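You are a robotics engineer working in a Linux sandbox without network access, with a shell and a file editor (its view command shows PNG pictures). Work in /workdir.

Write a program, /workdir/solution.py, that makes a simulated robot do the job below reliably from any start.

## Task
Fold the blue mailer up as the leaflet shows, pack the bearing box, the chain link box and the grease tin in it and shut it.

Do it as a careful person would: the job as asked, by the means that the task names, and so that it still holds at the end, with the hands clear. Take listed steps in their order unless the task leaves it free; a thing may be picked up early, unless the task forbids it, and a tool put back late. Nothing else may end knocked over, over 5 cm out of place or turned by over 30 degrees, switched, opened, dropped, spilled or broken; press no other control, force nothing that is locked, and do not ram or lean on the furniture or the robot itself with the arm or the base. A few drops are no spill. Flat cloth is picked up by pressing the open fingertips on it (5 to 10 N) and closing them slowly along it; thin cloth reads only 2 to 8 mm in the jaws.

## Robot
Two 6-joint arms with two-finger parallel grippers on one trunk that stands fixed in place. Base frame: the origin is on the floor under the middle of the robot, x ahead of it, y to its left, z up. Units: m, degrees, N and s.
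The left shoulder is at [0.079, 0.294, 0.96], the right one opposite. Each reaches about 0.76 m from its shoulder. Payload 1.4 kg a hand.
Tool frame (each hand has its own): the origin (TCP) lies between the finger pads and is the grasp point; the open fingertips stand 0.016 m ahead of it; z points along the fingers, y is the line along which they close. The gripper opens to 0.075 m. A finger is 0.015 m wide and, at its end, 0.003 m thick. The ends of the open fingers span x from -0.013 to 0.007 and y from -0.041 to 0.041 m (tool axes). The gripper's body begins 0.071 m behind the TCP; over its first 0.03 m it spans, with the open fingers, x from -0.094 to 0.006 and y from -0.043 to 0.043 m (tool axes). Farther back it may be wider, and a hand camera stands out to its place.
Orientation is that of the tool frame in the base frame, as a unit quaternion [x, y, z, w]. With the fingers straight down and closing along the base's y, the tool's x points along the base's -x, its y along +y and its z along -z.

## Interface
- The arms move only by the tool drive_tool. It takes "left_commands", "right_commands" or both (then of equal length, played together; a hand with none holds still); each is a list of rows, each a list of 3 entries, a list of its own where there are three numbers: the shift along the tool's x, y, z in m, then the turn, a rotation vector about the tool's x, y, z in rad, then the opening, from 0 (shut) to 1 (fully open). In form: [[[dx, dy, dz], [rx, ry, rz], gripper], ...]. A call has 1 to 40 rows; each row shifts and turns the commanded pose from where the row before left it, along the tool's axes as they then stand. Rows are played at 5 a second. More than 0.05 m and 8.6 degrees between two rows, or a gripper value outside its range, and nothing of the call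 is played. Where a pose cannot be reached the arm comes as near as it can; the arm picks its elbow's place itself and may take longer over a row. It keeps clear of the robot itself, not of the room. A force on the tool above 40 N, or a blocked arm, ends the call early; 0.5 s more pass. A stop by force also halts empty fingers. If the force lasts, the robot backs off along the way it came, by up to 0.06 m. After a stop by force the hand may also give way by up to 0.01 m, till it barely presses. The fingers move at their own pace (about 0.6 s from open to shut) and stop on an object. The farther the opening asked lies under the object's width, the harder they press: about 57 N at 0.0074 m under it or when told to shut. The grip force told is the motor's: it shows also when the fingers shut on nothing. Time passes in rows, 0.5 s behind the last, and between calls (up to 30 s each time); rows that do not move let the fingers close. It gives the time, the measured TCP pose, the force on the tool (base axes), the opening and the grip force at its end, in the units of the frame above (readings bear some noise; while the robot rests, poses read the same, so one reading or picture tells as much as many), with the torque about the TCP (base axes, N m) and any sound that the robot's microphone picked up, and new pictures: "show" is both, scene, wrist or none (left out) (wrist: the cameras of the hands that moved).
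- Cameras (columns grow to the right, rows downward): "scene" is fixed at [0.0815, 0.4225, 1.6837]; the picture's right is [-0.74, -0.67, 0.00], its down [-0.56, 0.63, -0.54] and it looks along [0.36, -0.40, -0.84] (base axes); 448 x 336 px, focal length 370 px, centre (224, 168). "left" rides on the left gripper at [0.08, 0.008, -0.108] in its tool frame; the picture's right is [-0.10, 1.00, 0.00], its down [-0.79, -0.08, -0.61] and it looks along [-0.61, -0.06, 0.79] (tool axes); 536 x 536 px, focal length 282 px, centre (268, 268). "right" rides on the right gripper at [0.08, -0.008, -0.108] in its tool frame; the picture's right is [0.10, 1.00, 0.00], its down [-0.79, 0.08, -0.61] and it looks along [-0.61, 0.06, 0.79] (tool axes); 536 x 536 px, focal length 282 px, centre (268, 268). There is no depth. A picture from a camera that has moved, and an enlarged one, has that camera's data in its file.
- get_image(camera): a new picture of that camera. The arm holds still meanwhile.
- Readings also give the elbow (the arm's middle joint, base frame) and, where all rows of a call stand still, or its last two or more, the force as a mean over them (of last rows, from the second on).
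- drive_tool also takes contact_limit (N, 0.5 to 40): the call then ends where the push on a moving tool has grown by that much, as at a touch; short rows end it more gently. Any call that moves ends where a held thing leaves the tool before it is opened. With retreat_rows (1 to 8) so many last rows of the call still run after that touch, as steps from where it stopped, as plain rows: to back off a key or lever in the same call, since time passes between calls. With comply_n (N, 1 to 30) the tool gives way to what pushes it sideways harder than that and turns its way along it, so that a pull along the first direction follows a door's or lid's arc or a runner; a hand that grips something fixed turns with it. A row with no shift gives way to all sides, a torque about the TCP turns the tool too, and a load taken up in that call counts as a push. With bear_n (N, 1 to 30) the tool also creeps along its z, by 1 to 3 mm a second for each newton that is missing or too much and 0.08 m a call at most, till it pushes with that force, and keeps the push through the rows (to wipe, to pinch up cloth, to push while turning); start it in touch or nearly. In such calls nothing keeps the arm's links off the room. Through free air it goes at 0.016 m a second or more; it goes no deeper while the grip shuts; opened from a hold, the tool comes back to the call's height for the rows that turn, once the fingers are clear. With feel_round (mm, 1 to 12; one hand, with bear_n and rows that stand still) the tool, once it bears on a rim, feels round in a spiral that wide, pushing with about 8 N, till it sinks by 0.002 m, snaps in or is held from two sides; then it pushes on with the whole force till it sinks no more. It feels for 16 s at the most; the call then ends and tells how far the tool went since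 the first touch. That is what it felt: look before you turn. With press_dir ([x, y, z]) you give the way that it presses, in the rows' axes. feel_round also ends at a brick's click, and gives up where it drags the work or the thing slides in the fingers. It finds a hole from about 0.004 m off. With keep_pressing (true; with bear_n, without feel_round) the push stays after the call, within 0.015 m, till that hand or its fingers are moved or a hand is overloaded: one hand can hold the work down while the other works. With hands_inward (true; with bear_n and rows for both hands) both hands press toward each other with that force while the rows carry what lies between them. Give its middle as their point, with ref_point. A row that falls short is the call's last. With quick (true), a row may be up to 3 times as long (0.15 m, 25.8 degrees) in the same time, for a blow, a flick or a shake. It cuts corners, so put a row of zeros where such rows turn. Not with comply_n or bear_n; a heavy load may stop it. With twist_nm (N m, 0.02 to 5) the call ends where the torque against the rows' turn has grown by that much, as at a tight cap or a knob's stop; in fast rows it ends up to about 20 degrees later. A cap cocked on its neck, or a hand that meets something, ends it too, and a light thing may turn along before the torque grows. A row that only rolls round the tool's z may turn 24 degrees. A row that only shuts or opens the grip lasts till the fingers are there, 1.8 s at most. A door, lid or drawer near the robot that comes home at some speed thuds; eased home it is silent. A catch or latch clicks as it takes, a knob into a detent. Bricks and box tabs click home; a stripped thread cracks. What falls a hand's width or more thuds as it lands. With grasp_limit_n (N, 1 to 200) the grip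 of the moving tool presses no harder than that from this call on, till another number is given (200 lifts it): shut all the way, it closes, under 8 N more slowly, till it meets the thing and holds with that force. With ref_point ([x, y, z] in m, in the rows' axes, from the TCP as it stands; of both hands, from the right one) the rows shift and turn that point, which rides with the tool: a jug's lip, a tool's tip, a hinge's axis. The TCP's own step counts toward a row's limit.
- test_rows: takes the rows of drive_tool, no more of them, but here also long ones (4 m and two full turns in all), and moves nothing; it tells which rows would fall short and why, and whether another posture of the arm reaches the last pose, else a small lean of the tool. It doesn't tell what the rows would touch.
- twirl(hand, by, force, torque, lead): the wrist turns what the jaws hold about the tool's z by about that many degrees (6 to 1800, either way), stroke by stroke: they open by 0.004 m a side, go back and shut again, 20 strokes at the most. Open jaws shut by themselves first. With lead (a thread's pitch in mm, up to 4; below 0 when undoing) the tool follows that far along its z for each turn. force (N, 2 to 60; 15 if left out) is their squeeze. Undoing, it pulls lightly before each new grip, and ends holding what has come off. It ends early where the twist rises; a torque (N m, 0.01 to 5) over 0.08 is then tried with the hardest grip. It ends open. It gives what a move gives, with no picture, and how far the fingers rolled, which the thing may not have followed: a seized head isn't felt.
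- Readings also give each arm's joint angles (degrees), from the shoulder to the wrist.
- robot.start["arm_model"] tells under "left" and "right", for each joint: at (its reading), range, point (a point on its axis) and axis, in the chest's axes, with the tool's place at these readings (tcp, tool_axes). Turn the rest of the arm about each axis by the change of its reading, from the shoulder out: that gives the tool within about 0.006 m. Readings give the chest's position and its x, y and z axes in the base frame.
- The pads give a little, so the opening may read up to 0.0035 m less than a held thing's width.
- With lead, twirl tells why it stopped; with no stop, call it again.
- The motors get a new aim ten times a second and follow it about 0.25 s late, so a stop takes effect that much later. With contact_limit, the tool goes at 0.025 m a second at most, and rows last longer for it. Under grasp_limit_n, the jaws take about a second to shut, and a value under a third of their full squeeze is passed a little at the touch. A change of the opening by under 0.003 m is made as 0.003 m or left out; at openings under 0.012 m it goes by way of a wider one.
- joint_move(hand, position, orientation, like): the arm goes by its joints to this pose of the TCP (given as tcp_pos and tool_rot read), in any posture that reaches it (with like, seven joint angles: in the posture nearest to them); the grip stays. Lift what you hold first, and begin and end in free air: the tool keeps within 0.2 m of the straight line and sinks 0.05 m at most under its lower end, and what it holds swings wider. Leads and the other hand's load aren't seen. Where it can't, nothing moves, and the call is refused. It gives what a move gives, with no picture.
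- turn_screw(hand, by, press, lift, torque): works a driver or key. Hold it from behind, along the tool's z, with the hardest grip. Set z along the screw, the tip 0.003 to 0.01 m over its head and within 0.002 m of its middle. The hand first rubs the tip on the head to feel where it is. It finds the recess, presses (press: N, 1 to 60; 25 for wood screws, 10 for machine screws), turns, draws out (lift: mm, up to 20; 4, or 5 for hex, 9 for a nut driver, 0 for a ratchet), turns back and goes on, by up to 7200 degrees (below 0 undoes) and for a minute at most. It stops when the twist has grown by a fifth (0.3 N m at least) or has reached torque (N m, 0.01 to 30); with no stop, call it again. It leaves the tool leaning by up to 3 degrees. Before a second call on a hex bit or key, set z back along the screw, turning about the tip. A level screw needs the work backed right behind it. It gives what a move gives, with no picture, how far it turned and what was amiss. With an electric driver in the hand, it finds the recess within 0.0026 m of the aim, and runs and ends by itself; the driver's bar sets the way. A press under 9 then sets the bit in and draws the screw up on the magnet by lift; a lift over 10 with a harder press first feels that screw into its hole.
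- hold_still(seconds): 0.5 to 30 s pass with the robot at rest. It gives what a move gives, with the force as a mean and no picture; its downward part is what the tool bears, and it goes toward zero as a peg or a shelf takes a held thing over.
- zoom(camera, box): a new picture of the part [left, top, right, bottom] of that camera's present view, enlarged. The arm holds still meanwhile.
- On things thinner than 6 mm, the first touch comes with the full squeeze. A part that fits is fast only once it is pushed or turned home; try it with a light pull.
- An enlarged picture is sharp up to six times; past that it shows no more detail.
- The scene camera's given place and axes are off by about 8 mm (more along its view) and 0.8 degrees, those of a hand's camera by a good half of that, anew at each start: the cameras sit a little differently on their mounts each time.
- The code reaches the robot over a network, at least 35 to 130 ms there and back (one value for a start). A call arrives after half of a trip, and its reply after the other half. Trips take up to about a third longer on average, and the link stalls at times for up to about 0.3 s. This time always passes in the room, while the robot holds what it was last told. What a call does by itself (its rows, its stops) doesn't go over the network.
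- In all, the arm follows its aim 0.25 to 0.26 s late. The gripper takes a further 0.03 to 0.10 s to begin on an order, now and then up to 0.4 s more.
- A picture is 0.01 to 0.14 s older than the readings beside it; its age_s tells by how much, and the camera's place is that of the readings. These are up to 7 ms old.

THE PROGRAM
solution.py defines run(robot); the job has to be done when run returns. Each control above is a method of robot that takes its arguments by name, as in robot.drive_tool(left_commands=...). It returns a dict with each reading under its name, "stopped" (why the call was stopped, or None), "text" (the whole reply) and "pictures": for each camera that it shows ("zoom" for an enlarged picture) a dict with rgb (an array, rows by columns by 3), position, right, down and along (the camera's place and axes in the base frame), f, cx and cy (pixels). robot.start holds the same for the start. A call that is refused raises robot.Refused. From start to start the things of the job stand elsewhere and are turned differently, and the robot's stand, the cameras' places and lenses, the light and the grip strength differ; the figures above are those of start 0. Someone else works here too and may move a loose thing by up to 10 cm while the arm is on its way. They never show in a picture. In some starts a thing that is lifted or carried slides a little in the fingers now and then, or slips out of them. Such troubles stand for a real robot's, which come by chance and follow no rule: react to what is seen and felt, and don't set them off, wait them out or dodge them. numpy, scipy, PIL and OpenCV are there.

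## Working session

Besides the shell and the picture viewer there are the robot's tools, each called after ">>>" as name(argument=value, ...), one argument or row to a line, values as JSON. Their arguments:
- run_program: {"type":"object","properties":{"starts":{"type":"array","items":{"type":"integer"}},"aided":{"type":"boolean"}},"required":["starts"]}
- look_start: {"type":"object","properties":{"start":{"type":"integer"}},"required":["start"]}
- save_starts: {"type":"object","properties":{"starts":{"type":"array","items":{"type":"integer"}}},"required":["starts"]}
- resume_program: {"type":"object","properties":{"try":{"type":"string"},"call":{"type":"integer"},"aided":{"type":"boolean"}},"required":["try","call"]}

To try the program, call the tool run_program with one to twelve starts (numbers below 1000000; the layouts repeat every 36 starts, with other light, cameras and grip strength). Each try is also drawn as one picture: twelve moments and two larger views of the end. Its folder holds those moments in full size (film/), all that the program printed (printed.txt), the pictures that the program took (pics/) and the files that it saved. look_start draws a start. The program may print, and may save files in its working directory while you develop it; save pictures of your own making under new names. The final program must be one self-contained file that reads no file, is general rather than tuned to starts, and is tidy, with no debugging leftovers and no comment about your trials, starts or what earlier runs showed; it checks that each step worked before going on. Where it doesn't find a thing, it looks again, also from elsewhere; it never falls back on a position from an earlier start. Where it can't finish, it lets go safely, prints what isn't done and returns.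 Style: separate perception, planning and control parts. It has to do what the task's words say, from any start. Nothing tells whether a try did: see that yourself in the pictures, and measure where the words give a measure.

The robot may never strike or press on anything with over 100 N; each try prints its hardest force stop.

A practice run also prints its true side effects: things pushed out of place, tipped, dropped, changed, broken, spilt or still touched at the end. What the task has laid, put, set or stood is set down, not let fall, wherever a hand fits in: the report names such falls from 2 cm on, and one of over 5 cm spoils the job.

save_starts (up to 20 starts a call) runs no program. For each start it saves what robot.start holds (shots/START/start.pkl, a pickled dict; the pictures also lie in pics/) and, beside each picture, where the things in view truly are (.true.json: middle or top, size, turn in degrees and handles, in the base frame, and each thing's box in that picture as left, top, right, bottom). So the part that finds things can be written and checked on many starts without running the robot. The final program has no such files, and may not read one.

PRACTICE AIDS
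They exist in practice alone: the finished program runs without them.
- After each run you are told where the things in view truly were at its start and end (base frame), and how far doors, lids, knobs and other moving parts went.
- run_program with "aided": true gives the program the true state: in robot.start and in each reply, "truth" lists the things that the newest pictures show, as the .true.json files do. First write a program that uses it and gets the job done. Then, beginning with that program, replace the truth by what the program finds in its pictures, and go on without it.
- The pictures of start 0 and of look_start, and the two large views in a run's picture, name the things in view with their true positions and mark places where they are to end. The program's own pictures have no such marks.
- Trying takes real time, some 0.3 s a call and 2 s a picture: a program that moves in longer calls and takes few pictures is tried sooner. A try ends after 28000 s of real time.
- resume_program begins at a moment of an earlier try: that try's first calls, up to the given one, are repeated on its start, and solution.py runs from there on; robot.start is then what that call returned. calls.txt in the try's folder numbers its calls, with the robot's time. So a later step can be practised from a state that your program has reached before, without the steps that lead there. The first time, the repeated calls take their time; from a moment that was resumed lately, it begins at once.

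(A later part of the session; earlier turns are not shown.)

```bash
cd /workdir; cat dev/g_job.py
```

```text
# =============================================================================
# The job
# =============================================================================

class Worker:
    """What is known of the bench, and the ways to move about, look and hold the mailer."""

    def __init__(self, robot):
        self.body = Body(robot)
        self.arms = self.body.arms
        self.mailer, self.locked = None, {}
        self.rivals = []                # other shapes that the mailer may have till it is seen well
        self.busy = "left", {}          # the hand that worked last, and the creases that it worked on
        self.spares, self.tray = {}, {}
        self.chance = np.random.default_rng(0)

    # ---- moving about ----

    def room(self, without=None):
        return Room(list(self.tray.values()), {spare: pose for spare, pose in self.spares.items() if spare is not without})

    def space(self, hand):
        shapes = [self.mailer, *self.rivals] if self.mailer else [Mailer(SIDE_PLACE)]
        return Space(np.vstack([shape.cloud() for shape in shapes]), self.arms[other(hand)].spheres(), self.room())

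    def go(self, hand, posture, gap=None, rest=4, **more):
        """Takes an arm through free space to a posture."""
        arm = self.arms[hand]
        if arm.astray:
            self.body.resync(hand)
        route = find_route(arm.model, arm.aim, posture, max(arm.gap, gap or 0.0), self.space(hand), **more)
        self.body.follow({hand: arm.joint_track(route, gap)}, rest=rest)
        if rest > 2:
            arm.learn_lag()

    def let_go(self, hand):
        """Takes the pressure off a hand that holds the mailer, and lifts it."""
        arm = self.arms[hand]
        if arm.hold:
            pose = arm.goal()
            opening, arm.hold = [Step(pose, gap=0.032)] * 5 * arm.hold.clasps, None
            self.body.move(hand, [Step(pose, force=arm.force / 2), Step(pose), *opening, Step(pose.shifted(0.045 * EZ))], rest=4)

    def park(self, hand):
        self.let_go(hand)
        if not np.allclose(self.arms[hand].aim, PARKED):
            self.go(hand, PARKED, rest=1)

    def free_hands(self):
        """Gets both hands clear after a step has been cut short."""
        for hand in (self.busy[0], other(self.busy[0])):
            arm = self.arms[hand]
            if self.space(hand).clearance(arm_spheres(arm.model, arm.q, arm.gap)) < 0.025:
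                self.body.withdraw(hand, 0.06, 0.04, release=0.02)
        for hand in HANDS:
            self.body.resync(hand)
        for hand in (self.busy[0], other(self.busy[0])):
            self.park(hand)

    # ---- looking ----

    def unlocked(self, spread):
        spread = {name: 2.5 for name, angle in self.mailer.angles.items() if abs(angle) > 5} | spread
        return {name: width for name, width in spread.items() if name not in self.locked}

    def sight(self, views, spread):
        """The best fit near the expected shape; failing that, with wider creases or at another place."""
        seen = track_mailer(views, self.mailer, spread)
        wide = {name: 40 for name in seen.unsure(spread) if spread.get(name, 0) > 6}
        if wide:
            seen = max(seen, track_mailer(views, self.mailer, spread | wide), key=lambda s: s.merit)
        if seen.share() < 0.45:
            guess = search_mailer([*views, self.body.look("scene")], self.mailer)
            seen = max(seen, track_mailer(views, guess, spread), key=lambda s: s.merit)
        return seen

    def observe(self, watch=(), mover=None):
        """Fits the mailer to new pictures; while it is in doubt, the mover looks from elsewhere.

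        watch: the creases that may have changed, and by about how many degrees."""
        spread, views = self.unlocked(dict(watch)), [self.body.look(hand) for hand in HANDS]
        seen = self.sight(views, spread)
        doubts = seen.unsure(spread)
        doubts += [name for name, width in spread.items() if name not in doubts
                   and abs(seen.mailer.angles[name] - self.mailer.angles[name]) > 5 + width]
        for _ in range(2):
            if not doubts or mover is None:
                break
            self.rivals.append(seen.mailer)
            posture = viewing_posture(self.arms[mover].model, views[HANDS.index(mover)], mover, seen.mailer,
                                      [name for name in doubts if name != "floor"], self.space(mover), self.chance)
            if posture is not None:
                self.go(mover, posture)
                views.append(self.body.look(mover))
                seen = self.sight(views, spread)
                doubts = seen.unsure(spread)
        if seen.is_lost():
            raise JobFailed("the mailer is not to be seen")
        self.mailer, self.rivals = seen.mailer, []

    def glance(self, hands, watch=()):
        """Brings the mailer up to date if these cameras show it well."""
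        spread = self.unlocked(dict.fromkeys(watch, 3))
        seen = track_mailer([self.body.look(hand) for hand in hands], self.mailer, spread)
        if seen.is_lost():
            raise JobFailed("the mailer has moved")
        if "floor" not in seen.unsure(spread):
            self.mailer = seen.mailer

    # ---- strokes ----

    def plan(self, hand, *groups, others=NO_SPHERES):
        stroke = choose_from_groups(self.arms[hand].model, self.mailer, groups, spaces(self.mailer, others))
        if stroke is None:
            raise JobFailed(f"the {hand} hand has no room to work")
        return stroke

    def plan_pair(self, mailer, hand, groups, holds):
        """A stroke of this hand and a hold of the other one that keeps out of its way, or None."""
        work, helper = choose_from_groups(self.arms[hand].model, mailer, groups, spaces(mailer)), self.arms[other(hand)]
        if work is None:
            return None
        space_at = spaces_beside(mailer, work)
        if helper.hold and mailer is self.mailer:
            kept = Stroke(helper.hold.handled, brace=[Step(helper.goal(), helper.gap, bracing(work.push(), -14))])
            kept.rate(helper.model, space_at)
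            if kept.merit > 5:
                return work, kept
        hold = choose_from_groups(helper.model, mailer, holds(work.push()), space_at)
        return hold and (work, hold)

    def set_up(self, place, hand, groups, holds):
        """Plans a stroke, has the other hand hold the mailer for it, and returns it.

        If the mailer does not stand well for that, it is first slid to the place, or to a better one near by."""
        for moves in range(4):
            options = [self.mailer] * is_near(self.mailer.pose, place, 0.035, 12)
            options += [self.mailer.placed(pose) for pose in places_around(place)
                        if not is_near(self.mailer.pose, pose, 0.006, 2)]
            best = -np.inf, None, None
            for mailer in options:
                stays = mailer is self.mailer
                if (stays or self.plan_move(mailer, mailer.pose)) and (pair := self.plan_pair(mailer, hand, groups, holds)):
                    merit = min(stroke.merit for stroke in pair) + (3 + moves) * stays
                    best = max(best, (merit, mailer, pair), key=lambda option: option[0])
                    if merit > 6:
                        break
            _, mailer, pair = best
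            if mailer is self.mailer:
                self.hold(other(hand), pair[1])
                return pair[0]
            if mailer is None:
                break
            self.place(mailer.pose)
        raise JobFailed(f"the {hand} hand has no room to work")

    def prepare(self, hand, stroke, watch=()):
        """Goes to the stroke's beginning, looks again, and fits the stroke to the mailer as it then stands."""
        self.let_go(hand)
        self.go(hand, stroke.postures[0], stroke.steps()[0].gap)
        self.glance([hand], watch)
        return drawn_up(stroke.design, self.mailer)

    def play(self, hand, stroke, *parts):
        """Does these parts of a stroke, or all of them."""
        for name in parts or stroke.parts:
            steps = stroke.parts[name]
            self.body.move(hand, steps, rest={"leave": 4, "approach": 2}.get(name, 1), grasp_limit_n=stroke.grips.get(name, 25))
            if name == "approach":
                self.body.settle(hand)
            self.mailer = self.mailer.bent(next((step.bends for step in steps[::-1] if step.bends), {}))

    def begin(self, hand, stroke, watch):
        stroke = self.prepare(hand, stroke, watch)
        self.busy, self.rivals = (hand, watch), [self.mailer]
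        return stroke

    def perform(self, hand, stroke, watch):
        self.play(hand, self.begin(hand, stroke, watch))
        self.observe(watch, mover=hand)

    def take_hold(self, hand, stroke):
        self.play(hand, self.prepare(hand, stroke), "approach", "press")
        self.arms[hand].hold = stroke

    def hold(self, hand, stroke):
        if "press" not in stroke.parts:
            return self.body.move(hand, [Step(self.arms[hand].goal(), force=-14 * EZ)])
        self.let_go(hand)
        if sphere_distances(stroke.swept(), self.arms[other(hand)].spheres()).min() < 0.03:
            self.park(other(hand))
        self.take_hold(hand, stroke)

    # ---- moving the mailer ----

    def plan_move(self, mailer, goal):
        """The strokes that slide the mailer to the goal, or None: the right hand's on a wall
        once one is finished, and till then both hands' on flat card."""
        if mailer.is_rolled(-1):
            groups = {"right": side_clasps(-1, force=2, goal=goal) + front_clasps(-1, force=2, goal=goal)}
        else:
            groups = {hand: [press_designs(hand, drag_spots(hand, mailer), force=8, goal=goal)] for hand in HANDS[::-1]}
        strokes, taken = {}, NO_SPHERES
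        for hand in groups:
            strokes[hand] = choose_from_groups(self.arms[hand].model, mailer, groups[hand], spaces(mailer, taken))
            if strokes[hand] is None:
                return None
            taken = strokes[hand].spheres[0]
        return strokes

    def drag(self, strokes, goal):
        """Both hands press on the mailer and slide it to the goal."""
        for hand in HANDS:
            self.let_go(hand)
        for hand, stroke in strokes.items():
            self.go(hand, stroke.postures[0], 0.0)
        planned = self.mailer.pose
        self.observe()
        if not is_near(self.mailer.pose, planned, 0.015, 5):
            return
        for part in ("approach", "press"):
            self.body.move_both({hand: stroke.design(self.mailer).parts[part] for hand, stroke in strokes.items()})
        for _ in range(4):
            if is_near(self.mailer.pose, goal, 0.004, 1.5):
                break
            self.body.move_both({hand: drag_steps(self.arms[hand].goal(), stroke.design.args[1], 8, self.mailer.pose, goal)
                                 for hand, stroke in strokes.items()}, rest=3)
            self.mailer = self.mailer.placed(goal)
            self.observe()
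        for hand, stroke in strokes.items():
            self.arms[hand].hold = stroke
            self.let_go(hand)

    def slide(self, strokes, goal):
        """The right hand takes a wall and slides the mailer to the goal."""
        arm = self.arms["right"]
        self.park("left")
        if not (arm.hold and arm.hold.clasps and arm.hold.handled == strokes["right"].handled):
            self.take_hold("right", strokes["right"])
        self.body.move("right", slide_steps(arm.goal(), self.mailer.pose, goal), rest=4)
        self.mailer = self.mailer.placed(goal)
        self.observe()

    def place(self, goal):
        """Slides the mailer to the goal, in several pulls where one will not do."""
        for _ in range(7):
            most = min(1.0, 35 / max(self.mailer.pose.gap(goal)[1], 1))
            for share in (1, 0.6, 0.3):
                stop = self.mailer.pose.toward(goal, most * share)
                if strokes := self.plan_move(self.mailer, stop):
                    break
            else:
                raise JobFailed("the hands cannot reach the mailer to slide it")
            (self.slide if self.mailer.is_rolled(-1) else self.drag)(strokes, stop)
            if is_near(self.mailer.pose, goal, 0.01, 3):
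                return
        raise JobFailed("the mailer would not slide into place")


class Job(Worker):
    """The steps of the leaflet, and the packing."""

    TRIES = 4

    def __init__(self, robot):
        super().__init__(robot)
        self.left_to_do = self.steps()

    def steps(self):
        return [
            ("find the blank", self.calibrate),
            *((f"raise the {wall} wall", partial(self.raise_wall, wall)) for wall in WALL_PLACES),
            *((f"fold in the {HANDS[side < 0]} {wall} ear", partial(self.fold_ear, wall, side)) for wall, side in EAR_PLACES),
            *((f"raise the {HANDS[side < 0]} side wall", partial(self.raise_side, side)) for side in (-1, 1)),
            *((f"roll in the {HANDS[side < 0]} side wall", partial(self.close_side, side)) for side in (-1, 1)),
            ("pack the spares", self.pack_all),
            *((f"bend the lid's {HANDS[side < 0]} wing", partial(self.bend_wing, side)) for side in (-1, 1)),
            ("bend the tuck flap", self.bend_tuck),
            ("shut the lid", self.shut_lid)]

    def work(self):
        while self.left_to_do:
            self.attempt(self.left_to_do[0][1])
            self.left_to_do.pop(0)

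    def attempt(self, step):
        """Does a step; whenever it fails, frees the hands, looks again and starts it over."""
        for tries in range(self.TRIES):
            try:
                if tries:
                    self.recover()
                return step()
            except JobFailed:
                if tries == self.TRIES - 1:
                    raise

    def recover(self):
        self.free_hands()
        if self.mailer:
            hand, watch = self.busy
            self.observe(dict.fromkeys(watch, 15), mover=hand)

    def calibrate(self):
        """Finds the flat blank, and measures both arms against it."""
        self.mailer = None
        blank = locate_flat_blank([self.body.look(camera) for camera in ("scene", *HANDS)], BENCH + CARD)
        if blank is None:
            raise JobFailed("the blank is not to be seen")
        calibration = Calibration({hand: arm.model for hand, arm in self.arms.items()}, blank)
        for hand, count in (("right", 8), ("left", 8), ("right", 1)):
            arm, views = self.arms[hand], []
            self.park(other(hand))
            for posture in survey_postures(arm.model, hand, calibration.blank, count, self.chance):
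                self.go(hand, posture, FULL_GAP)
                views.append(self.body.look(hand))
                shows = calibration.add(hand, arm.q.copy(), arm.way.copy(), views[-1])
            if len(views) > 4:
                calibration.add_fingertips(hand, views)
        if not (calibration.is_sound() and shows):
            raise JobFailed("the pictures of the blank do not agree")
        self.mailer = Mailer(calibration.blank)

    # ---- the front and the back wall ----

    def raise_wall(self, wall):
        """The wall's left ear is lifted off the bench, and the wall is turned up by it."""
        ear, outward = sided("ear_" + wall, 1), 1 if wall == "back" else -1
        for _ in range(8):
            now, ear_now = self.mailer.angles[wall], self.mailer.angles[ear]
            if now > 70:
                return
            spots, watch = [(0, -190), (16, -190)], {wall: 8, ear: 15, sided("ear_" + wall, -1): 6}
            if now < 12 and ear_now < 25:
                groups, spots, watch = [ear_lifts(wall)], [(x, -185) for x in (16 * outward, 0, 16)], {ear: 15}
            elif wall == "front" and now > 35 and ear_now < 22:
                groups = tip_over_plans(wall)
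            else:
                groups = [designs for top, designs in carry_plans(wall) if rest_angle(top) > now - 5]
            self.perform("left", self.set_up(WALL_PLACES[wall], "left", groups, press_holds("right", spots)), watch)
        raise JobFailed(f"the {wall} wall would not stand up")

    def fold_ear(self, wall, side):
        ear, hand = sided("ear_" + wall, side), HANDS[side < 0]
        for _ in range(4):
            if self.mailer.angles[ear] > 58:
                return
            down = -np.sign(self.mailer.crease(ear)[1][2])
            groups = [partial(steered_designs, partial(push_stroke, ear, down * lower, 0.044, 140, 0.03))
                      for lower in (0.012, 0.0, -0.005)]
            holds = press_holds(other(hand), [(x, -190 * side) for x in (0, 16, 32)])
            self.perform(hand, self.set_up(EAR_PLACES[wall, side], hand, groups, holds), {wall: 4, ear: 15})
        raise JobFailed(f"the {ear} would not fold in")

    # ---- the side walls ----

    def set_up_side(self, side, designs):
        """The other hand holds the mailer by its own side wall once that is finished, and till then by the floor."""
        if self.mailer.is_rolled(-side):
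            holds = partial(side_clasps, -side, force=14)
        else:
            holds = press_holds(HANDS[side > 0], [(x, -y * side) for y in (25, 40, 55) for x in (0, -8)])
        return self.set_up(SIDE_PLACE, HANDS[side < 0], [designs], holds)

    def raise_side(self, side):
        outer, inner = curled(side, 0, 0)
        for _ in range(6):
            if self.mailer.angles[outer] > 25:
                return
            designs = side_designs(raise_side_stroke, side) if self.mailer.angles[inner] > 10 else side_lifts(side)
            self.perform(HANDS[side < 0], self.set_up_side(side, designs), {outer: 10, inner: 10, sided("ear_back", side): 8})
        raise JobFailed(f"the {outer} wall would not rise")

    def brace(self, hand):
        """This hand draws the front and the back wall upright by the ears on its side."""
        arm, side = self.arms[hand], side_of(hand)
        watch = {name: 5 for name in ("front", "back", sided("ear_front", side), sided("ear_back", side))}
        self.let_go(hand)
        self.observe(watch)
        stroke = self.prepare(hand, self.plan(hand, brace_designs(side), others=self.arms[other(hand)].spheres()), watch)
        self.play(hand, stroke)
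        for _ in range(3):
            self.observe(watch)
            lean = [UPRIGHT - self.mailer.angles[wall] for wall in ("front", "back")]
            if max(lean) < 3:
                return stroke
            pose = arm.goal().shifted(0.0005 * (lean[0] - lean[1]) * self.mailer.pose.R[:, 0])
            self.body.move(hand, [Step(pose, gap=arm.gap - 0.001 * max(sum(lean), 3.5), force=arm.force)] * 4, rest=3)
        raise JobFailed("the walls would not stand upright")

    def roll_side(self, side):
        hand, helper = HANDS[side < 0], HANDS[side > 0]
        stroke = self.set_up_side(side, side_designs(roll_stroke, side))
        stroke = self.begin(hand, stroke, [*curled(side, 0, 0), "front", "back"])
        self.play(hand, stroke, "approach", "sweep")
        self.mailer = self.mailer.bent({sided(ear, side): 95 for ear in ("ear_front", "ear_back")})
        brace = None if self.locked else self.brace(helper)
        self.play(hand, stroke, "work")
        if (self.arms[hand].pose().p - self.arms[hand].goal().p)[2] > 0.012:
            raise JobFailed("the inner wall would not go down")
        self.play(hand, stroke, "pinch", "ease", "iron", "relax", "leave")
        if brace:
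            self.arms[helper].hold = brace
            self.let_go(helper)

    def close_side(self, side):
        """Rolls the inner wall down till both its tabs have clicked into the floor."""
        hand, (outer, inner) = HANDS[side < 0], curled(side, 0, 0)
        for _ in range(4):
            if self.body.clicks >= 2:
                return self.lock_side(side)
            if self.mailer.angles[outer] < 78:
                self.roll_side(side)
            else:
                self.play(hand, self.prepare(hand, self.plan(hand, seat_designs(side))))
            if self.body.clicks < 2:
                self.observe({outer: 15, inner: 15, "front": 4, "back": 4}, mover=hand)
        raise JobFailed(f"the tabs of the {inner} wall would not click home")

    def lock_side(self, side):
        self.locked |= curled(side, 90, 180) | {sided(ear, side): 90 for ear in ("ear_front", "ear_back")}
        self.mailer = self.mailer.bent(self.locked)
        self.observe({sided(ear, -side): 6 for ear in ("ear_front", "ear_back")})
        self.body.clicks = 0
```

```bash
cd /workdir; cat dev/x_dev.py; cat dev/st.sh dev/mk.sh; cat tmp/h.py; cat tmp/dry.py
```

```text
# ---- development only ----
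import pickle, time, os, sys, types, traceback
np.set_printoptions(precision=4, suppress=True, linewidth=200)
def log(*a):
    open('log.txt','a').write(' '.join(str(x) for x in a)+'\n')
class Counted:
    def __init__(s,robot,n=0): s._r=robot; s.n=n; s.start=robot.start; s.Refused=robot.Refused; s.T={}; s.t=0; s._up(robot.start); s.A=true_angles(s); s.M=None; s.S={}
    def _up(s,r):
        s.t=r.get('time_s',s.t)
        if r.get('truth'): s.T=s.T|{t['name'].replace('blue mailer ',''):t for t in r['truth']}
    def __getattr__(s,k):
        if k.startswith('_'): raise AttributeError(k)
        f=getattr(s._r,k)
        def g(**kw):
            try: r=f(**kw)
            except s.Refused as e: log('   REFUSED',k,str(e)[:200]); raise
            finally: s.n+=1
            s._up(r)
            A=true_angles(s); ch=[f"{short(n)}={v:.0f}" for n,v in sorted(A.items()) if abs(v-s.A.get(n,v))>2.5 and not n.startswith('top')]
            s.A|={n:v for n,v in A.items() if abs(v-s.A.get(n,999))>2.5}
            m=s.T.get('blue mailer')
            if m and (s.M is None or np.abs((np.r_[m['centre'],m['yaw']/400,m['tilt']/400]-s.M)).max()>.0035):
                s.M=np.r_[m['centre'],m['yaw']/400,m['tilt']/400]; ch.append(f"M={m['centre']} {m['yaw']+90:.0f} t{m['tilt']:.0f}")
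            for n,t in s.T.items():
                if 'centre' in t and 'now' not in t and n!='blue mailer' and np.abs(np.subtract(t['centre'],s.S.setdefault(n,t['centre']))).max()>.008:
                    s.S[n]=t['centre']; ch.append(f"{n}={t['centre']}")
            if ch: log(f'      #{s.n}',*ch)
            if r.get('heard'): log('   SOUND',s.n,r.get('heard'))
            if r.get('stopped'): log('   STOP',s.n,r['stopped'][:160])
            return r
        return g
TN={'front wall':'front','back wall':'back','lid':'lid','tuck flap':'tuck'}
for _s in ('left','right'):
    for _a,_b in (('front ear','ear_front'),('back ear','ear_back'),('outer wall','outer'),('wall top','top'),('inner wall','inner'),('lid wing','wing')): TN[_s+' '+_a]=_b+'_'+_s
def short(n): return n.replace('_left','L').replace('_right','R').replace('ear_front','ef').replace('ear_back','eb')
def true_angles(robot): return {TN.get(k,k):t['now'] for k,t in robot.T.items() if 'now' in t}
def show_args(d):
    f=lambda a:('z%s'%np.round(a[:,2],1) if a.ndim==2 else str(np.round(a,3))) if isinstance(a,np.ndarray) else str(round(a,3) if isinstance(a,float) else '' if isinstance(a,(list,Pose)) else getattr(a,'name',a))
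    return d.func.__name__[:-7]+' '+' '.join(map(f,d.args)).replace('  ',' ').replace('. ',' ')
def err(body,h):
    a=body.arms[h]; return f"err {np.round((a.pose().p-a.goal().p)*1e3).astype(int)} F {np.round(body.reply[h+'_force']).astype(int)}"
def _reg():
    m=types.ModuleType('<run_path>'); m.__dict__.update(globals()); sys.modules['<run_path>']=m
def dump(name,views,M,T,guess=None,spread=None):
    pickle.dump(([(dict(rgb=v.rgb,f=v.f,cx=v.centre[0],cy=v.centre[1]),v.pose.p,v.pose.R,v.blockers,v.slack) for v in views],M.pose.p,M.pose.R,M.angles,T,guess and (guess.pose.p,guess.pose.R,guess.angles),spread),open(name+'.pkl','wb'))
def save(name,job):
    _reg(); body=job.body; keep=body.robot,body.reply,job.left_to_do; n=body.robot.n
    body.robot=body.reply=None; job.left_to_do=len(job.left_to_do)
    try: pickle.dump((job,n),open(name+'.pkl','wb'))
    finally: body.robot,body.reply,job.left_to_do=keep
def load(path,robot):
    _reg(); job,n=pickle.load(open('/workdir/runs/'+path+'.pkl','rb')); job.body.robot=Counted(robot,n); job.body.reply=robot.start
    job.left_to_do=job.steps()[-job.left_to_do:]
    if job.mailer: job.mailer=job.mailer.bent({})
    job.spares={[s for s in SPARES if s.name==k.name][0]:v for k,v in job.spares.items()}
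    job.tray={[s for s in SPARES if s.name==k.name][0]:v for k,v in job.tray.items()}
    JOB[:]=[job]
    return job
JOB=[]
def around(owner,name):
    def deco(f):
        plain=owner[name] if isinstance(owner,dict) else getattr(owner,name)
        def g(*a,**k): return f(plain,*a,**k)
        g.__name__=g.__qualname__=name
        if isinstance(owner,dict): owner[name]=g
        else: setattr(owner,name,g)
    return deco
@around(Worker,'__init__')
def _(plain,job,robot): plain(job,Counted(robot)); JOB[:]=[job]
@around(globals(),'choose_stroke')
def _(plain,model,mailer,designs,*a):
    t=time.process_time(); s=plain(model,mailer,designs,*a); h='L' if model.chain.points[0][1]>0 else 'R'
    if not QUIET or not s: log('plan',h,(show_args(s.design)+' m%.0f'%s.merit) if s else 'NONE '+(designs[0].func.__name__ if len(designs) else ''),'%.0fs'%(time.process_time()-t) if time.process_time()-t>4 else '')
    return s
@around(globals(),'track_mailer')
def _(plain,views,guess,spread,*a):
    seen=plain(views,guess,spread,*a); r=JOB[0].body.robot; M=seen.mailer; T=true_angles(r); un=seen.unsure(spread)
    off=[n for n in spread if abs(T.get(n,M.angles[n])-M.angles[n])>2.5]
    log(f"  see#{r.n}",np.round(M.pose.p[:2],3),'%.0f'%heading(M.pose.R[:,0]),'s%.2f/%d'%(seen.share(),len(seen.shown)),*[f"{short(n)}={M.angles[n]:.0f}"+(f"({T[n]:.0f})" if n in off else '') for n in spread if spread[n]>3 or n in off],[short(n) for n in un] or '')
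    if un or off or not T: dump(f'see{r.n:03d}',views,M,r.T,guess,spread)
    return seen
@around(globals(),'search_mailer')
def _(plain,views,guess):
    m=plain(views,guess); log('  SEARCH',np.round(m.pose.p[:2],3),'%.0f'%heading(m.pose.R[:,0])); return m
@around(globals(),'find_spare')
def _(plain,view,s):
    f=plain(view,s); job=JOB[0]; r=job.body.robot; t=r.T.get(s.name)
    log(f'  spare#{r.n}',s.name[:2]+(' -' if f is None else f" {np.round(f.p[:2],3)}"+(f" d{np.round((f.p[:2]-t['centre'][:2])*1e3)} {wrap(heading(f.R[:,0])-t['yaw'],180)*s.faces:.0f}" if t else '')))
    dump(f'spa{r.n:03d}',[view],job.mailer,r.T); return f
@around(Calibration,'is_sound')
def _(plain,c):
    log('  misfits',np.round(c.misfits,1).tolist(),'tips',list(c.tips),np.round(c.blank.p[:2],3),'%.0f'%heading(c.blank.R[:,0])); return plain(c)
@around(Job,'attempt')
def _(plain,job,step):
    k=len(job.steps())-len(job.left_to_do); save('s%02d'%k,job)
    log('STAGE s%02d'%k,job.left_to_do[0][0],'#%d'%job.body.robot.n,'t%.0f'%job.body.robot.t)
    if k>=STOP_AT[0]: raise SystemExit
    return plain(job,step)
STOP_AT=[99]
@around(JobFailed,'__init__')
def _(plain,e,*a):
    plain(e,*a); log('FAIL',str(a[0])[:200],[f.name for f in traceback.extract_stack()[-9:-2] if f.name not in ('g','_')])
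for _n in ('drag','slide'):
    @around(Worker,_n)
    def _(plain,job,strokes,goal,_n=_n): log(_n,np.round(goal.p[:2],3),'%.0f'%heading(goal.R[:,0]),*[show_args(s.design)+' m%.0f'%s.merit for s in strokes.values()]); return plain(job,strokes,goal)
@around(Worker,'plan_move')
def _(plain,*a):
    QUIET.append(1)
    try: return plain(*a)
    finally: QUIET.pop()
QUIET=[]
@around(Worker,'free_hands')
def _(plain,job): log('free_hands #%d'%job.body.robot.n); return plain(job)
def guarded(f):
    def run(robot):
        try: f(robot); log('END #%d'%JOB[0].body.robot.n,'t%.0f'%JOB[0].body.robot.t)
        except SystemExit: pass
        except Exception as e: log("EXC",repr(e)[:600],[(f.name,f.lineno) for f in traceback.extract_tb(e.__traceback__) if f.name not in ('g','_')][2:])
    return run
run=guarded(run)
def resume(path,stop=99,before=None):
    STOP_AT[0]=stop
    def go(robot):
        job=load(path,robot)
        if before: before(job)
        job.work()
        for hand in HANDS: job.park(hand)
    return guarded(go)
def chunked(n):
    plain=Body.move
    def move(self,hand,steps,**k):
        if not any(s.bends for s in steps): return plain(self,hand,steps,**k)
        for i in range(0,len(steps),n):
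            plain(self,hand,steps[i:i+n],**k); b=steps[i:i+n][-1].bends or {}
            log('     >',*[f"{short(a)}={v:.0f}" for a,v in b.items()],err(self,hand),'| T',*[f"{short(a)}={true_angles(self.robot).get(a,-99):.1f}" for a in b])
    Body.move=move
# usage: st.sh run start fromstage [lines] [width]
cd /workdir; echo "== $2"; sed -n "/STAGE $3/,\$p" runs/$1_start$2/log.txt | sed "s/np.float64//g; s/; the commanded pose is now the measured one//; s/(the readings are from after the stop)//; s/, '_play'//; s/, 'follow'//; s/'//g" | grep -v '^   STOP\|^  *SOUND.*thud$' | head -${4:-60} | cut -c1-${5:-140}
cd /workdir; cat dev/[a-w]_*.py dev/x_dev.py "$@" > solution.py; python3 -m py_compile solution.py
import sys,pickle,types,json,glob,time
sys.path.insert(0,'/workdir/tmp')
import lib
from lib import *
np.set_printoptions(precision=4, suppress=True, linewidth=200)
sys.modules['<run_path>']=lib
lib._reg=lambda:None
lib.log=print
lib.dump=lambda *a,**k:None
class Fake:
    Refused=KeyError
    def __init__(s,start): s.start=start
def getjob(p): return lib.load(p,Fake({}))
def start_of(k):
    st=pickle.load(open(f'/workdir/shots/{k}/start.pkl','rb'))
    T={}
    for f in glob.glob(f'/workdir/shots/{k}/pics/*.true.json'): T|={t['name']:t for t in json.load(open(f))['things']}
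    return st,T
def loadsee(f):
    V,p,R,A,T,*more=pickle.load(open(f,'rb'))
    views=[View(v[0],Pose(v[1],v[2]),*v[3:]) for v in V]
    g,spread=more or (None,None)
    return views,Mailer(Pose(p,R),A),{TN.get(k,k):t['now'] for k,t in T.items() if 'now' in t},g and Mailer(Pose(g[0],g[1]),g[2]),spread
def draw(views,mailers,out,scale=1):
    ims=[]
    for v in views:
        im=cv2.resize(v.rgb[...,::-1].astype('u1'),None,fx=scale,fy=scale,interpolation=cv2.INTER_CUBIC)
        for M,c in zip(mailers,((0,255,0),(0,255,255))):
            e=EdgeSet(v,v.pose,M); ok=e.support()
            for p,o in zip(e.pixels,ok): cv2.circle(im,(int((p[0]+.5)*scale),int((p[1]+.5)*scale)),1,c if o else (0,0,255),-1)
        ims.append(np.pad(im,((0,int(536*scale)-im.shape[0]),(0,0),(0,0))))
    cv2.imwrite(out,np.hstack(ims))
from h import *
def _call(body,control,**k):
    body.robot.n+=1
    if control=='drive_tool': body.robot.t+=.2*len(k.get('left_commands') or k['right_commands'])+.6
    for a in body.arms.values():
        a.q=a.aim.copy()
        c=lib.body_clearance(a.chain,a.command,a.gap)
        if c<-.002: lib.log('BODY',a.hand,round(c,3))
    return dict(stopped=None,text='')
def make_dry():
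    Body._call=_call; Body.settle=lambda *a,**k:None; Arm.learn_lag=lambda *a:None; Arm.pose=Arm.goal
    def observe(job,*a,**k):
        job.rivals=[]; A=job.mailer.angles; r=job.chance.uniform
        b={n:r(77,82) for n in ('front','back') if A[n]>85 and not job.arms['left'].force[1] and not job.locked and A['outer_right']<80}
        b|={n:r(38,44) for n in ('outer_left','outer_right') if A[n]==46}|{n:r(16,20) for n in ('inner_left','inner_right') if 21<A[n]<30}
        job.mailer=job.mailer.bent(b)
    Worker.observe=observe; Worker.glance=lambda *a,**k:None; Body.look=lambda b,h:h; lib.save=lambda *a:None
    for n in ('drag','slide'):
        @around(Worker,n)
        def _(plain,job,strokes,goal): plain(job,strokes,goal); r=job.chance.uniform(-1,1,3); job.mailer=job.mailer.placed(Pose(job.mailer.pose.p+[.004*r[0],.004*r[1],0],turn(EZ,1.5*r[2])@job.mailer.pose.R))
    Job.holds=lambda job,s:True; Job.TRIES=1
    lib.find_spare=lambda v,s:lib.JOB[0].true[s]
    @around(Job,'roll_side')
    def _(plain,job,side): plain(job,side); job.body.clicks=2
    @around(Job,'lay_in')
    def _(plain,job,stroke):
        r=plain(job,stroke); s=stroke.design.args[0]; job.true[s]=job.mailer.pose@Pose(s.slot,turn(EZ,stroke.design.args[-1])); return r
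REAL=np.r_[np.radians([.15,.2,.4,2.2,1.4,1.8,.15,.15,.1]),.005,.003,.003,np.zeros(18)]
def fresh(k,seed=0,jitter=0,scale=.8):
    st,T=start_of(k); job=Job(Fake(st)); rng=np.random.default_rng(1000*k+seed)
    for a in job.arms.values(): a.model.errors=ArmModel.PRIOR+REAL*np.clip(rng.normal(size=30),-2,2); a.aim=a.q=a.command=PARKED.copy()
    m=T['blue mailer']; d=rng.uniform(-1,1,2)*jitter
    job.mailer=Mailer(bench_place(m['centre'][0]+d[0],m['centre'][1]+d[1],m['yaw']+90))
    job.true={s:Pose([*T[s.name]['centre'][:2],SPARE_LEVEL],turn(EZ,T[s.name]['yaw'])) for s in SPARES if s.name in T}
    job.left_to_do.pop(0); return job
def why(job,hand,design,others=np.zeros((0,4)),thr=14,room=ROOM):
    model=job.arms[hand].model; s=design(job.mailer); q=None; gap=0; bends={}; out=[]
    for part,steps in s.parts.items():
      for k,st in enumerate(steps):
        if not st.fits: out.append(f'{part}{k}:unfit')
        q2=find_posture(model,st.pose,q)
        if q2 is None:
            qq,miss=model.solve(st.pose,q if q is not None else np.r_[0,.6,1.5,1,1.5,0]); out.append(f'{part}{k}:IK{np.degrees(qq).round().astype(int).tolist()}'); q=qq; continue
        q=q2; gap=gap if st.gap is None else st.gap; bends=st.bends or bends
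        S=arm_spheres(model,q,gap); B=job.mailer.bent(bends); n=len(HAND_SPHERES)
        best=min(((cKDTree(B.panels[nm]@p.cloud).query(S[FINGER_END:,:3])[0]-.0015-S[FINGER_END:,3]).min(),nm,int((cKDTree(B.panels[nm]@p.cloud).query(S[FINGER_END:,:3])[0]-S[FINGER_END:,3]).argmin())+FINGER_END) for nm,p in PANELS.items() if nm not in s.handled)
        nm=lambda i:str((HAND_SPHERES[i,:3]*1e3).round().astype(int).tolist()).replace(' ','') if i<n else f'link{i-n}'
        rc=room.clearance(S); rc[:FINGER_END]=3*rc[:FINGER_END]+.012
        lim=np.degrees(np.minimum(q-model.chain.limits[:,0],model.chain.limits[:,1]-q)); lim[2]=(np.degrees(q[2])-22)/1.5
        oc=sphere_distances(S,others)-Space.ARM_MARGIN
        c=[(best[0]*1e3+6,best[1]+nm(best[2])),(rc.min()*1e3+6,'room'+nm(rc.argmin())),(lim.min(),f'j{lim.argmin()}'),(body_clearance(model.chain,q+model.chain.lead(q,st.force),gap)*1e3,'body'),(oc.min()*1e3+6,'arm'+nm(oc.argmin()))]
        out+=[f'{part}{k}:{w}={v:.0f}' for v,w in c if v<thr]
    seen=set(); out=[o for o in out if not (o.split(':')[1] in seen or seen.add(o.split(':')[1]))]
    print(show_args(design),'|',' '.join(out))
def upto(k,stage,seed=0,quiet=True):
    import os
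    f=f'/workdir/tmp/st/{k}_{seed}_{stage}.pkl'
    if os.path.exists(f):
        job=pickle.load(open(f,'rb')); job.body.robot=Counted(Fake({})); job.left_to_do=job.steps()[stage:]; lib.JOB[:]=[job]
        for d in ('spares','tray','true'): setattr(job,d,{[s for s in SPARES if s.name==x.name][0]:v for x,v in getattr(job,d).items()})
        return job
    job=fresh(k,seed); lib.log=(lambda *a:None) if quiet else print; lib.STOP_AT[0]=stage
    try: job.work()
    except SystemExit: pass
    lib.log=print; lib.STOP_AT[0]=99
    r,l=job.body.robot,job.left_to_do; job.body.robot=job.left_to_do=None; os.makedirs('/workdir/tmp/st',exist_ok=True); pickle.dump(job,open(f,'wb')); job.body.robot,job.left_to_do=r,l
    return job
```

```bash
cd /workdir; sh dev/st.sh 080 6 s01 150 170
```

```text
== 6
STAGE s01 raise the back wall #40 t86
plan L lift ear_back_left -0.005 0.052 0 -1 m17 
plan R press right [ 0.016 -0.185 0  ] (15, 0, 0) m20 
drag [0.375 0.23 ] 14 press right [ 0.02 -0.125 0  ] (50, -25, -45) m13 press left [0.02 0.125 0  ] (0, 0, 0) m28
  see#44 [0.474 0.273] 28 s0.95/316 
      #47 M=[0.418, 0.244, 0.741] 29 t0
  see#49 [0.381 0.227] 15 s0.33/234 [floor]
  SEARCH [0.435 0.242] 32
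  see#50 [0.423 0.245] 29 s0.96/227 [floor]
      #51 M=[0.372, 0.222, 0.742] 16 t0
  see#53 [0.374 0.224] 16 s0.97/240 [floor]
      #54 M=[0.374, 0.226, 0.742] 13 t0
  see#56 [0.375 0.226] 13 s0.96/238 [floor]
plan L lift ear_back_left -0.005 0.052 0 -1 m17 
plan R press right [ 0.016 -0.185 0  ] (15, 0, 0) m22 
  see#60 [0.377 0.228] 12 s0.98/208 
  see#64 [0.377 0.226] 12 s0.75/145 
      #67 ebL=55
      #68 ebL=31
  see#70 [0.377 0.227] 12 s0.96/349 ebL=31 
  see#72 [0.377 0.227] 12 s0.93/631 ebL=31 
plan L NONE carry_stroke 
plan L carry back 28 -1 ((30, 80), (60, 65), (88, 60)) m4 
plan R press right [ 0  -0.19 0 ] (15, 0, 0) m16 
  see#75 [0.377 0.228] 12 s0.98/213 
  see#79 [0.376 0.227] 12 s0.97/114 
      #81 ebL=80
      #82 back=80 ebL=61 M=[0.376, 0.228, 0.745] 12 t2
      #83 back=35 ebL=72
      #84 ebL=59 M=[0.376, 0.229, 0.742] 12 t0
      #85 ebL=43
  see#87 [0.378 0.227] 12 s0.81/303 back=33 ebL=44 ebR=0 
plan L carry back 39 1 ((46, 26), (75, 25), (90, 8), (110, -12), (130, -25), (165, -33)) m10 
plan R press right [ 0  -0.19 0 ] (40, 25, 0) m12 
  see#90 [0.378 0.228] 12 s0.97/215 
  see#95 [0.376 0.228] 12 s0.95/151 
      #97 back=44 ebL=26
      #98 ebL=-24
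      #99 ebL=-28 ebR=-25 M=[0.369, 0.228, 0.742] 14 t0
      #100 back=87 ebL=8 ebR=-10 outerR=-3
      #101 back=80 ebL=5
  see#104 [0.372 0.228] 14 s0.88/290 back=80 ebL=5 ebR=-9 
STAGE s02 raise the front wall #104 t242
plan L lift ear_front_left 0.005 0.052 0 -1 m17 
plan R press right [-0.016 -0.185 0  ] (15, 0, 0) m26 
drag [0.42  0.232] -5 press right [ 0  -0.185 0  ] (15, 0, 0) m25 press left [0  0.185 0  ] (15, 0, 45) m16
      #105 outerR=-0
  see#109 [0.371 0.228] 14 s0.99/218 
      #112 M=[0.406, 0.234, 0.742] -1 t0
  see#114 [0.409 0.234] -2 s0.97/170 [floor]
      #115 M=[0.412, 0.234, 0.742] -3 t0
  see#117 [0.415 0.233] -3 s0.96/165 back=76(80) [floor]
  see#120 [0.417 0.232] -4 s0.96/165 back=76(80) [floor]
plan L lift ear_front_left 0.005 0.052 0 -1 m17 
plan R press right [-0.016 -0.185 0  ] (15, 0, 0) m26 
  see#124 [0.416 0.232] -4 s0.96/192 back=76(80) 
  see#128 [0.417 0.232] -4 s0.95/64 back=76(80) 
      #131 efL=102
      #132 efL=51
  see#134 [0.415 0.231] -4 s0.91/305 back=75(80) efL=51 
plan L NONE carry_stroke 
plan L carry front 45 1 ((0, 35), (60, 28), (85, 0), (105, -18), (120, -25)) m14 
plan R press right [ 0  -0.19 0 ] (15, 0, 0) m20 
drag [0.435 0.232] -5 press right [ 0  -0.185 0  ] (15, 0, 0) m16 press left [0  0.185 0  ] (0, 0, 0) m28
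  see#139 [0.415 0.233] -4 s0.95/328 back=76(80) 
      #142 M=[0.434, 0.235, 0.742] -5 t0
  see#144 [0.435 0.234] -5 s0.97/206 back=76(80) [floor]
plan L carry front 45 1 ((0, 35), (60, 28), (85, 0), (105, -18), (120, -25)) m14 
plan R press right [ 0  -0.19 0 ] (15, 0, 0) m22 
  see#148 [0.436 0.234] -5 s0.97/235 back=75(80) 
  see#152 [0.435 0.233] -5 s0.93/257 back=74(80) 
      #154 efL=35
      #155 efL=-10 front=93
      #156 efL=-24 front=118
      #157 efL=24 front=63
      #158 efL=9
      #159 efL=7
  see#161 [0.437 0.232] -5 s0.93/233 front=60 back=75(80) efL=7 efR=1 
plan L tip_over front -0.03 0.063 168 8 1 m22 
plan R press right [ 0  -0.19 0 ] (40, 25, 0) m12 
  see#164 [0.437 0.233] -6 s0.89/206 back=74(80) 
      #167 back=75
  see#168 [0.434 0.235] -5 s0.95/86 
      #170 efL=-5 efR=-4 front=140
      #171 efR=-1 front=73
  see#173 [0.435 0.234] -6 s0.92/183 front=73 efL=5(-5) efR=1(-1) [efL, efR]
  see#173 [0.435 0.234] -6 s0.92/183 front=73 efL=7(-5) efR=1(-1) [efL, efR]
  see#175 [0.435 0.234] -6 s0.91/472 front=73 efL=-3 efR=-1 
STAGE s03 fold in the left back ear #175 t403
plan L push ear_back_left -0.012 0.044 140 0.03 z[-0 -0.5 -0.9] z[ 0.1 -0.8 -0.6] m12 
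plan R press right [ 0  -0.19 0 ] (0, 25, 0) m15 
drag [0.365 0.235] 4 press right [ 0  -0.185 0  ] (15, 0, 0) m27 press left [0  0.185 0  ] (0, 0, 0) m28
  see#180 [0.436 0.233] -6 s0.89/299 
      #183 M=[0.379, 0.236, 0.742] 1 t0
  see#185 [0.378 0.234] 1 s0.86/175 [floor]
      #186 M=[0.37, 0.237, 0.742] 3 t0
  see#188 [0.37  0.235] 3 s0.95/174 [floor]
  see#191 [0.369 0.235] 3 s0.95/176 [floor]
      #192 M=[0.366, 0.237, 0.745] 4 t6
      #193 M=[0.366, 0.237, 0.741] 4 t0
plan L push ear_back_left -0.012 0.044 140 0.03 z[-0 -0.5 -0.9] z[ 0.1 -0.8 -0.6] m13 
plan R press right [ 0  -0.19 0 ] (0, 25, 0) m14 
  see#195 [0.367 0.236] 4 s0.83/79 
  see#199 [0.366 0.236] 4 s0.93/90 back=71(75) 
      #200 back=71
      #201 ebL=139
      #202 ebL=71
  see#204 [0.367 0.234] 4 s0.96/287 back=70 ebL=71 
STAGE s04 fold in the left front ear #204 t468
plan L push ear_front_left 0.012 0.044 140 0.03 z[ 0.3 -0.6 -0.7] z[-0 -0.7 -0.7] m15 
  see#207 [0.37  0.237] 5 s0.95/176 
      #209 efL=140 front=67
      #210 efL=72
  see#212 [0.368 0.235] 4 s0.93/243 front=67 efL=71 
STAGE s05 fold in the right front ear #212 t491
plan R push ear_front_right -0.012 0.044 140 0.03 z[ 0.1 0.8 -0.6] z[-0.1 0.8 -0.6] m17 
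plan L press left [0  0.19 0 ] (0, 0, 0) m29 
  see#214 [0.367 0.236] 5 s0.89/150 
  see#219 [0.365 0.238] 5 s0.98/125 
      #221 efR=144
      #222 efR=74
  see#224 [0.368 0.236] 4 s0.97/287 front=66 efR=73 
STAGE s06 fold in the right back ear #224 t530
plan R push ear_back_right 0.012 0.044 140 0.03 z[-0.1 0.8 -0.6] z[ 0.4 0.7 -0.6] m13 
plan L press left [0  0.19 0 ] (0, 0, 0) m23 
drag [0.41  0.222] -26 press right [ 0.02 -0.185 0  ] (15, 0, 0) m26 press left [0  0.185 0  ] (15, -50, 90) m14
  see#229 [0.367 0.236] 4 s0.98/262 
      #232 M=[0.401, 0.227, 0.742] -20 t0
  see#234 [0.403 0.225] -20 s0.81/184 [floor]
      #235 M=[0.407, 0.224, 0.742] -24 t0
  see#237 [0.408 0.223] -24 s0.89/171 [floor]
  see#240 [0.408 0.223] -24 s0.89/172 [floor]
      #241 M=[0.409, 0.223, 0.742] -26 t0
  see#243 [0.41  0.222] -26 s0.89/172 [floor]
plan R push ear_back_right 0.012 0.044 140 0.03 z[-0.1 0.8 -0.6] z[ 0.4 0.7 -0.6] m13 
plan L press left [0  0.19 0 ] (0, 0, 0) m24 
  see#247 [0.41  0.221] -25 s0.98/138 
  see#253 [0.41  0.224] -25 s0.98/281 
      #255 ebR=142
      #256 ebR=73
  see#258 [0.412 0.223] -26 s0.93/316 back=69 ebR=73 
STAGE s07 raise the right side wall #258 t602
plan R lift inner_right 0.0 0.061 0 -1 m8 
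plan L press left [0  0.025 0  ] (15, 0, 0) m24 
drag [0.372 0.232] -3 press right [ 0  -0.185 0  ] (15, 0, 0) m17 press left [0  0.185 0  ] (0, 0, 0) m24
  see#263 [0.41  0.223] -26 s0.94/351 
      #266 M=[0.381, 0.231, 0.742] -8 t0
  see#268 [0.381 0.23 ] -7 s0.88/206 [floor]
      #269 M=[0.374, 0.233, 0.742] -5 t0
  see#271 [0.376 0.233] -5 s0.84/225 back=72(69) [floor]
```

```bash
cd /workdir; ls runs | tail -40; ls runs/080_start6 | head -60; ls start0/pics pics | head -30
```

```text
052_start0
053_start0
054_start0
055_start0
056_start0
057_start0
058_start0
059_start0
060_start0
061_start0
062_start0
063_start0
064_start0
065_start0
066_start0
067_start0
068_start0
069_start0
070_start0
071_start0
072_start0
073_start0
074_start0
075_start0
076_start0
077_start0
078_start0
079_start0
080_start1
080_start13
080_start18
080_start2
080_start20
080_start21
080_start25
080_start3
080_start5
080_start6
080_start7
080_start9
calls.txt
film
film.png
log.txt
pics
printed.txt
s00.pkl
s01.pkl
s02.pkl
s03.pkl
s04.pkl
s05.pkl
s06.pkl
s07.pkl
s08.pkl
s09.pkl
see049.pkl
see050.pkl
see053.pkl
see056.pkl
see114.pkl
see117.pkl
see120.pkl
see124.pkl
see128.pkl
see134.pkl
see139.pkl
see144.pkl
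see148.pkl
see152.pkl
see161.pkl
see164.pkl
see173.pkl
see185.pkl
see188.pkl
see191.pkl
see199.pkl
see234.pkl
see237.pkl
see240.pkl
see243.pkl
see268.pkl
see271.pkl
see274.pkl
see289.pkl
see292.pkl
see297.pkl
see301.pkl
see305.pkl
see312.pkl
see315.pkl
see321.pkl
see325.pkl
see329.pkl
see335.pkl
see337.pkl
see344.pkl
see353.pkl
see355.pkl
see357.pkl
pics:

start0/pics:
000_left.json
000_left.png
000_right.json
000_right.png
000_scene.json
000_scene.png
```

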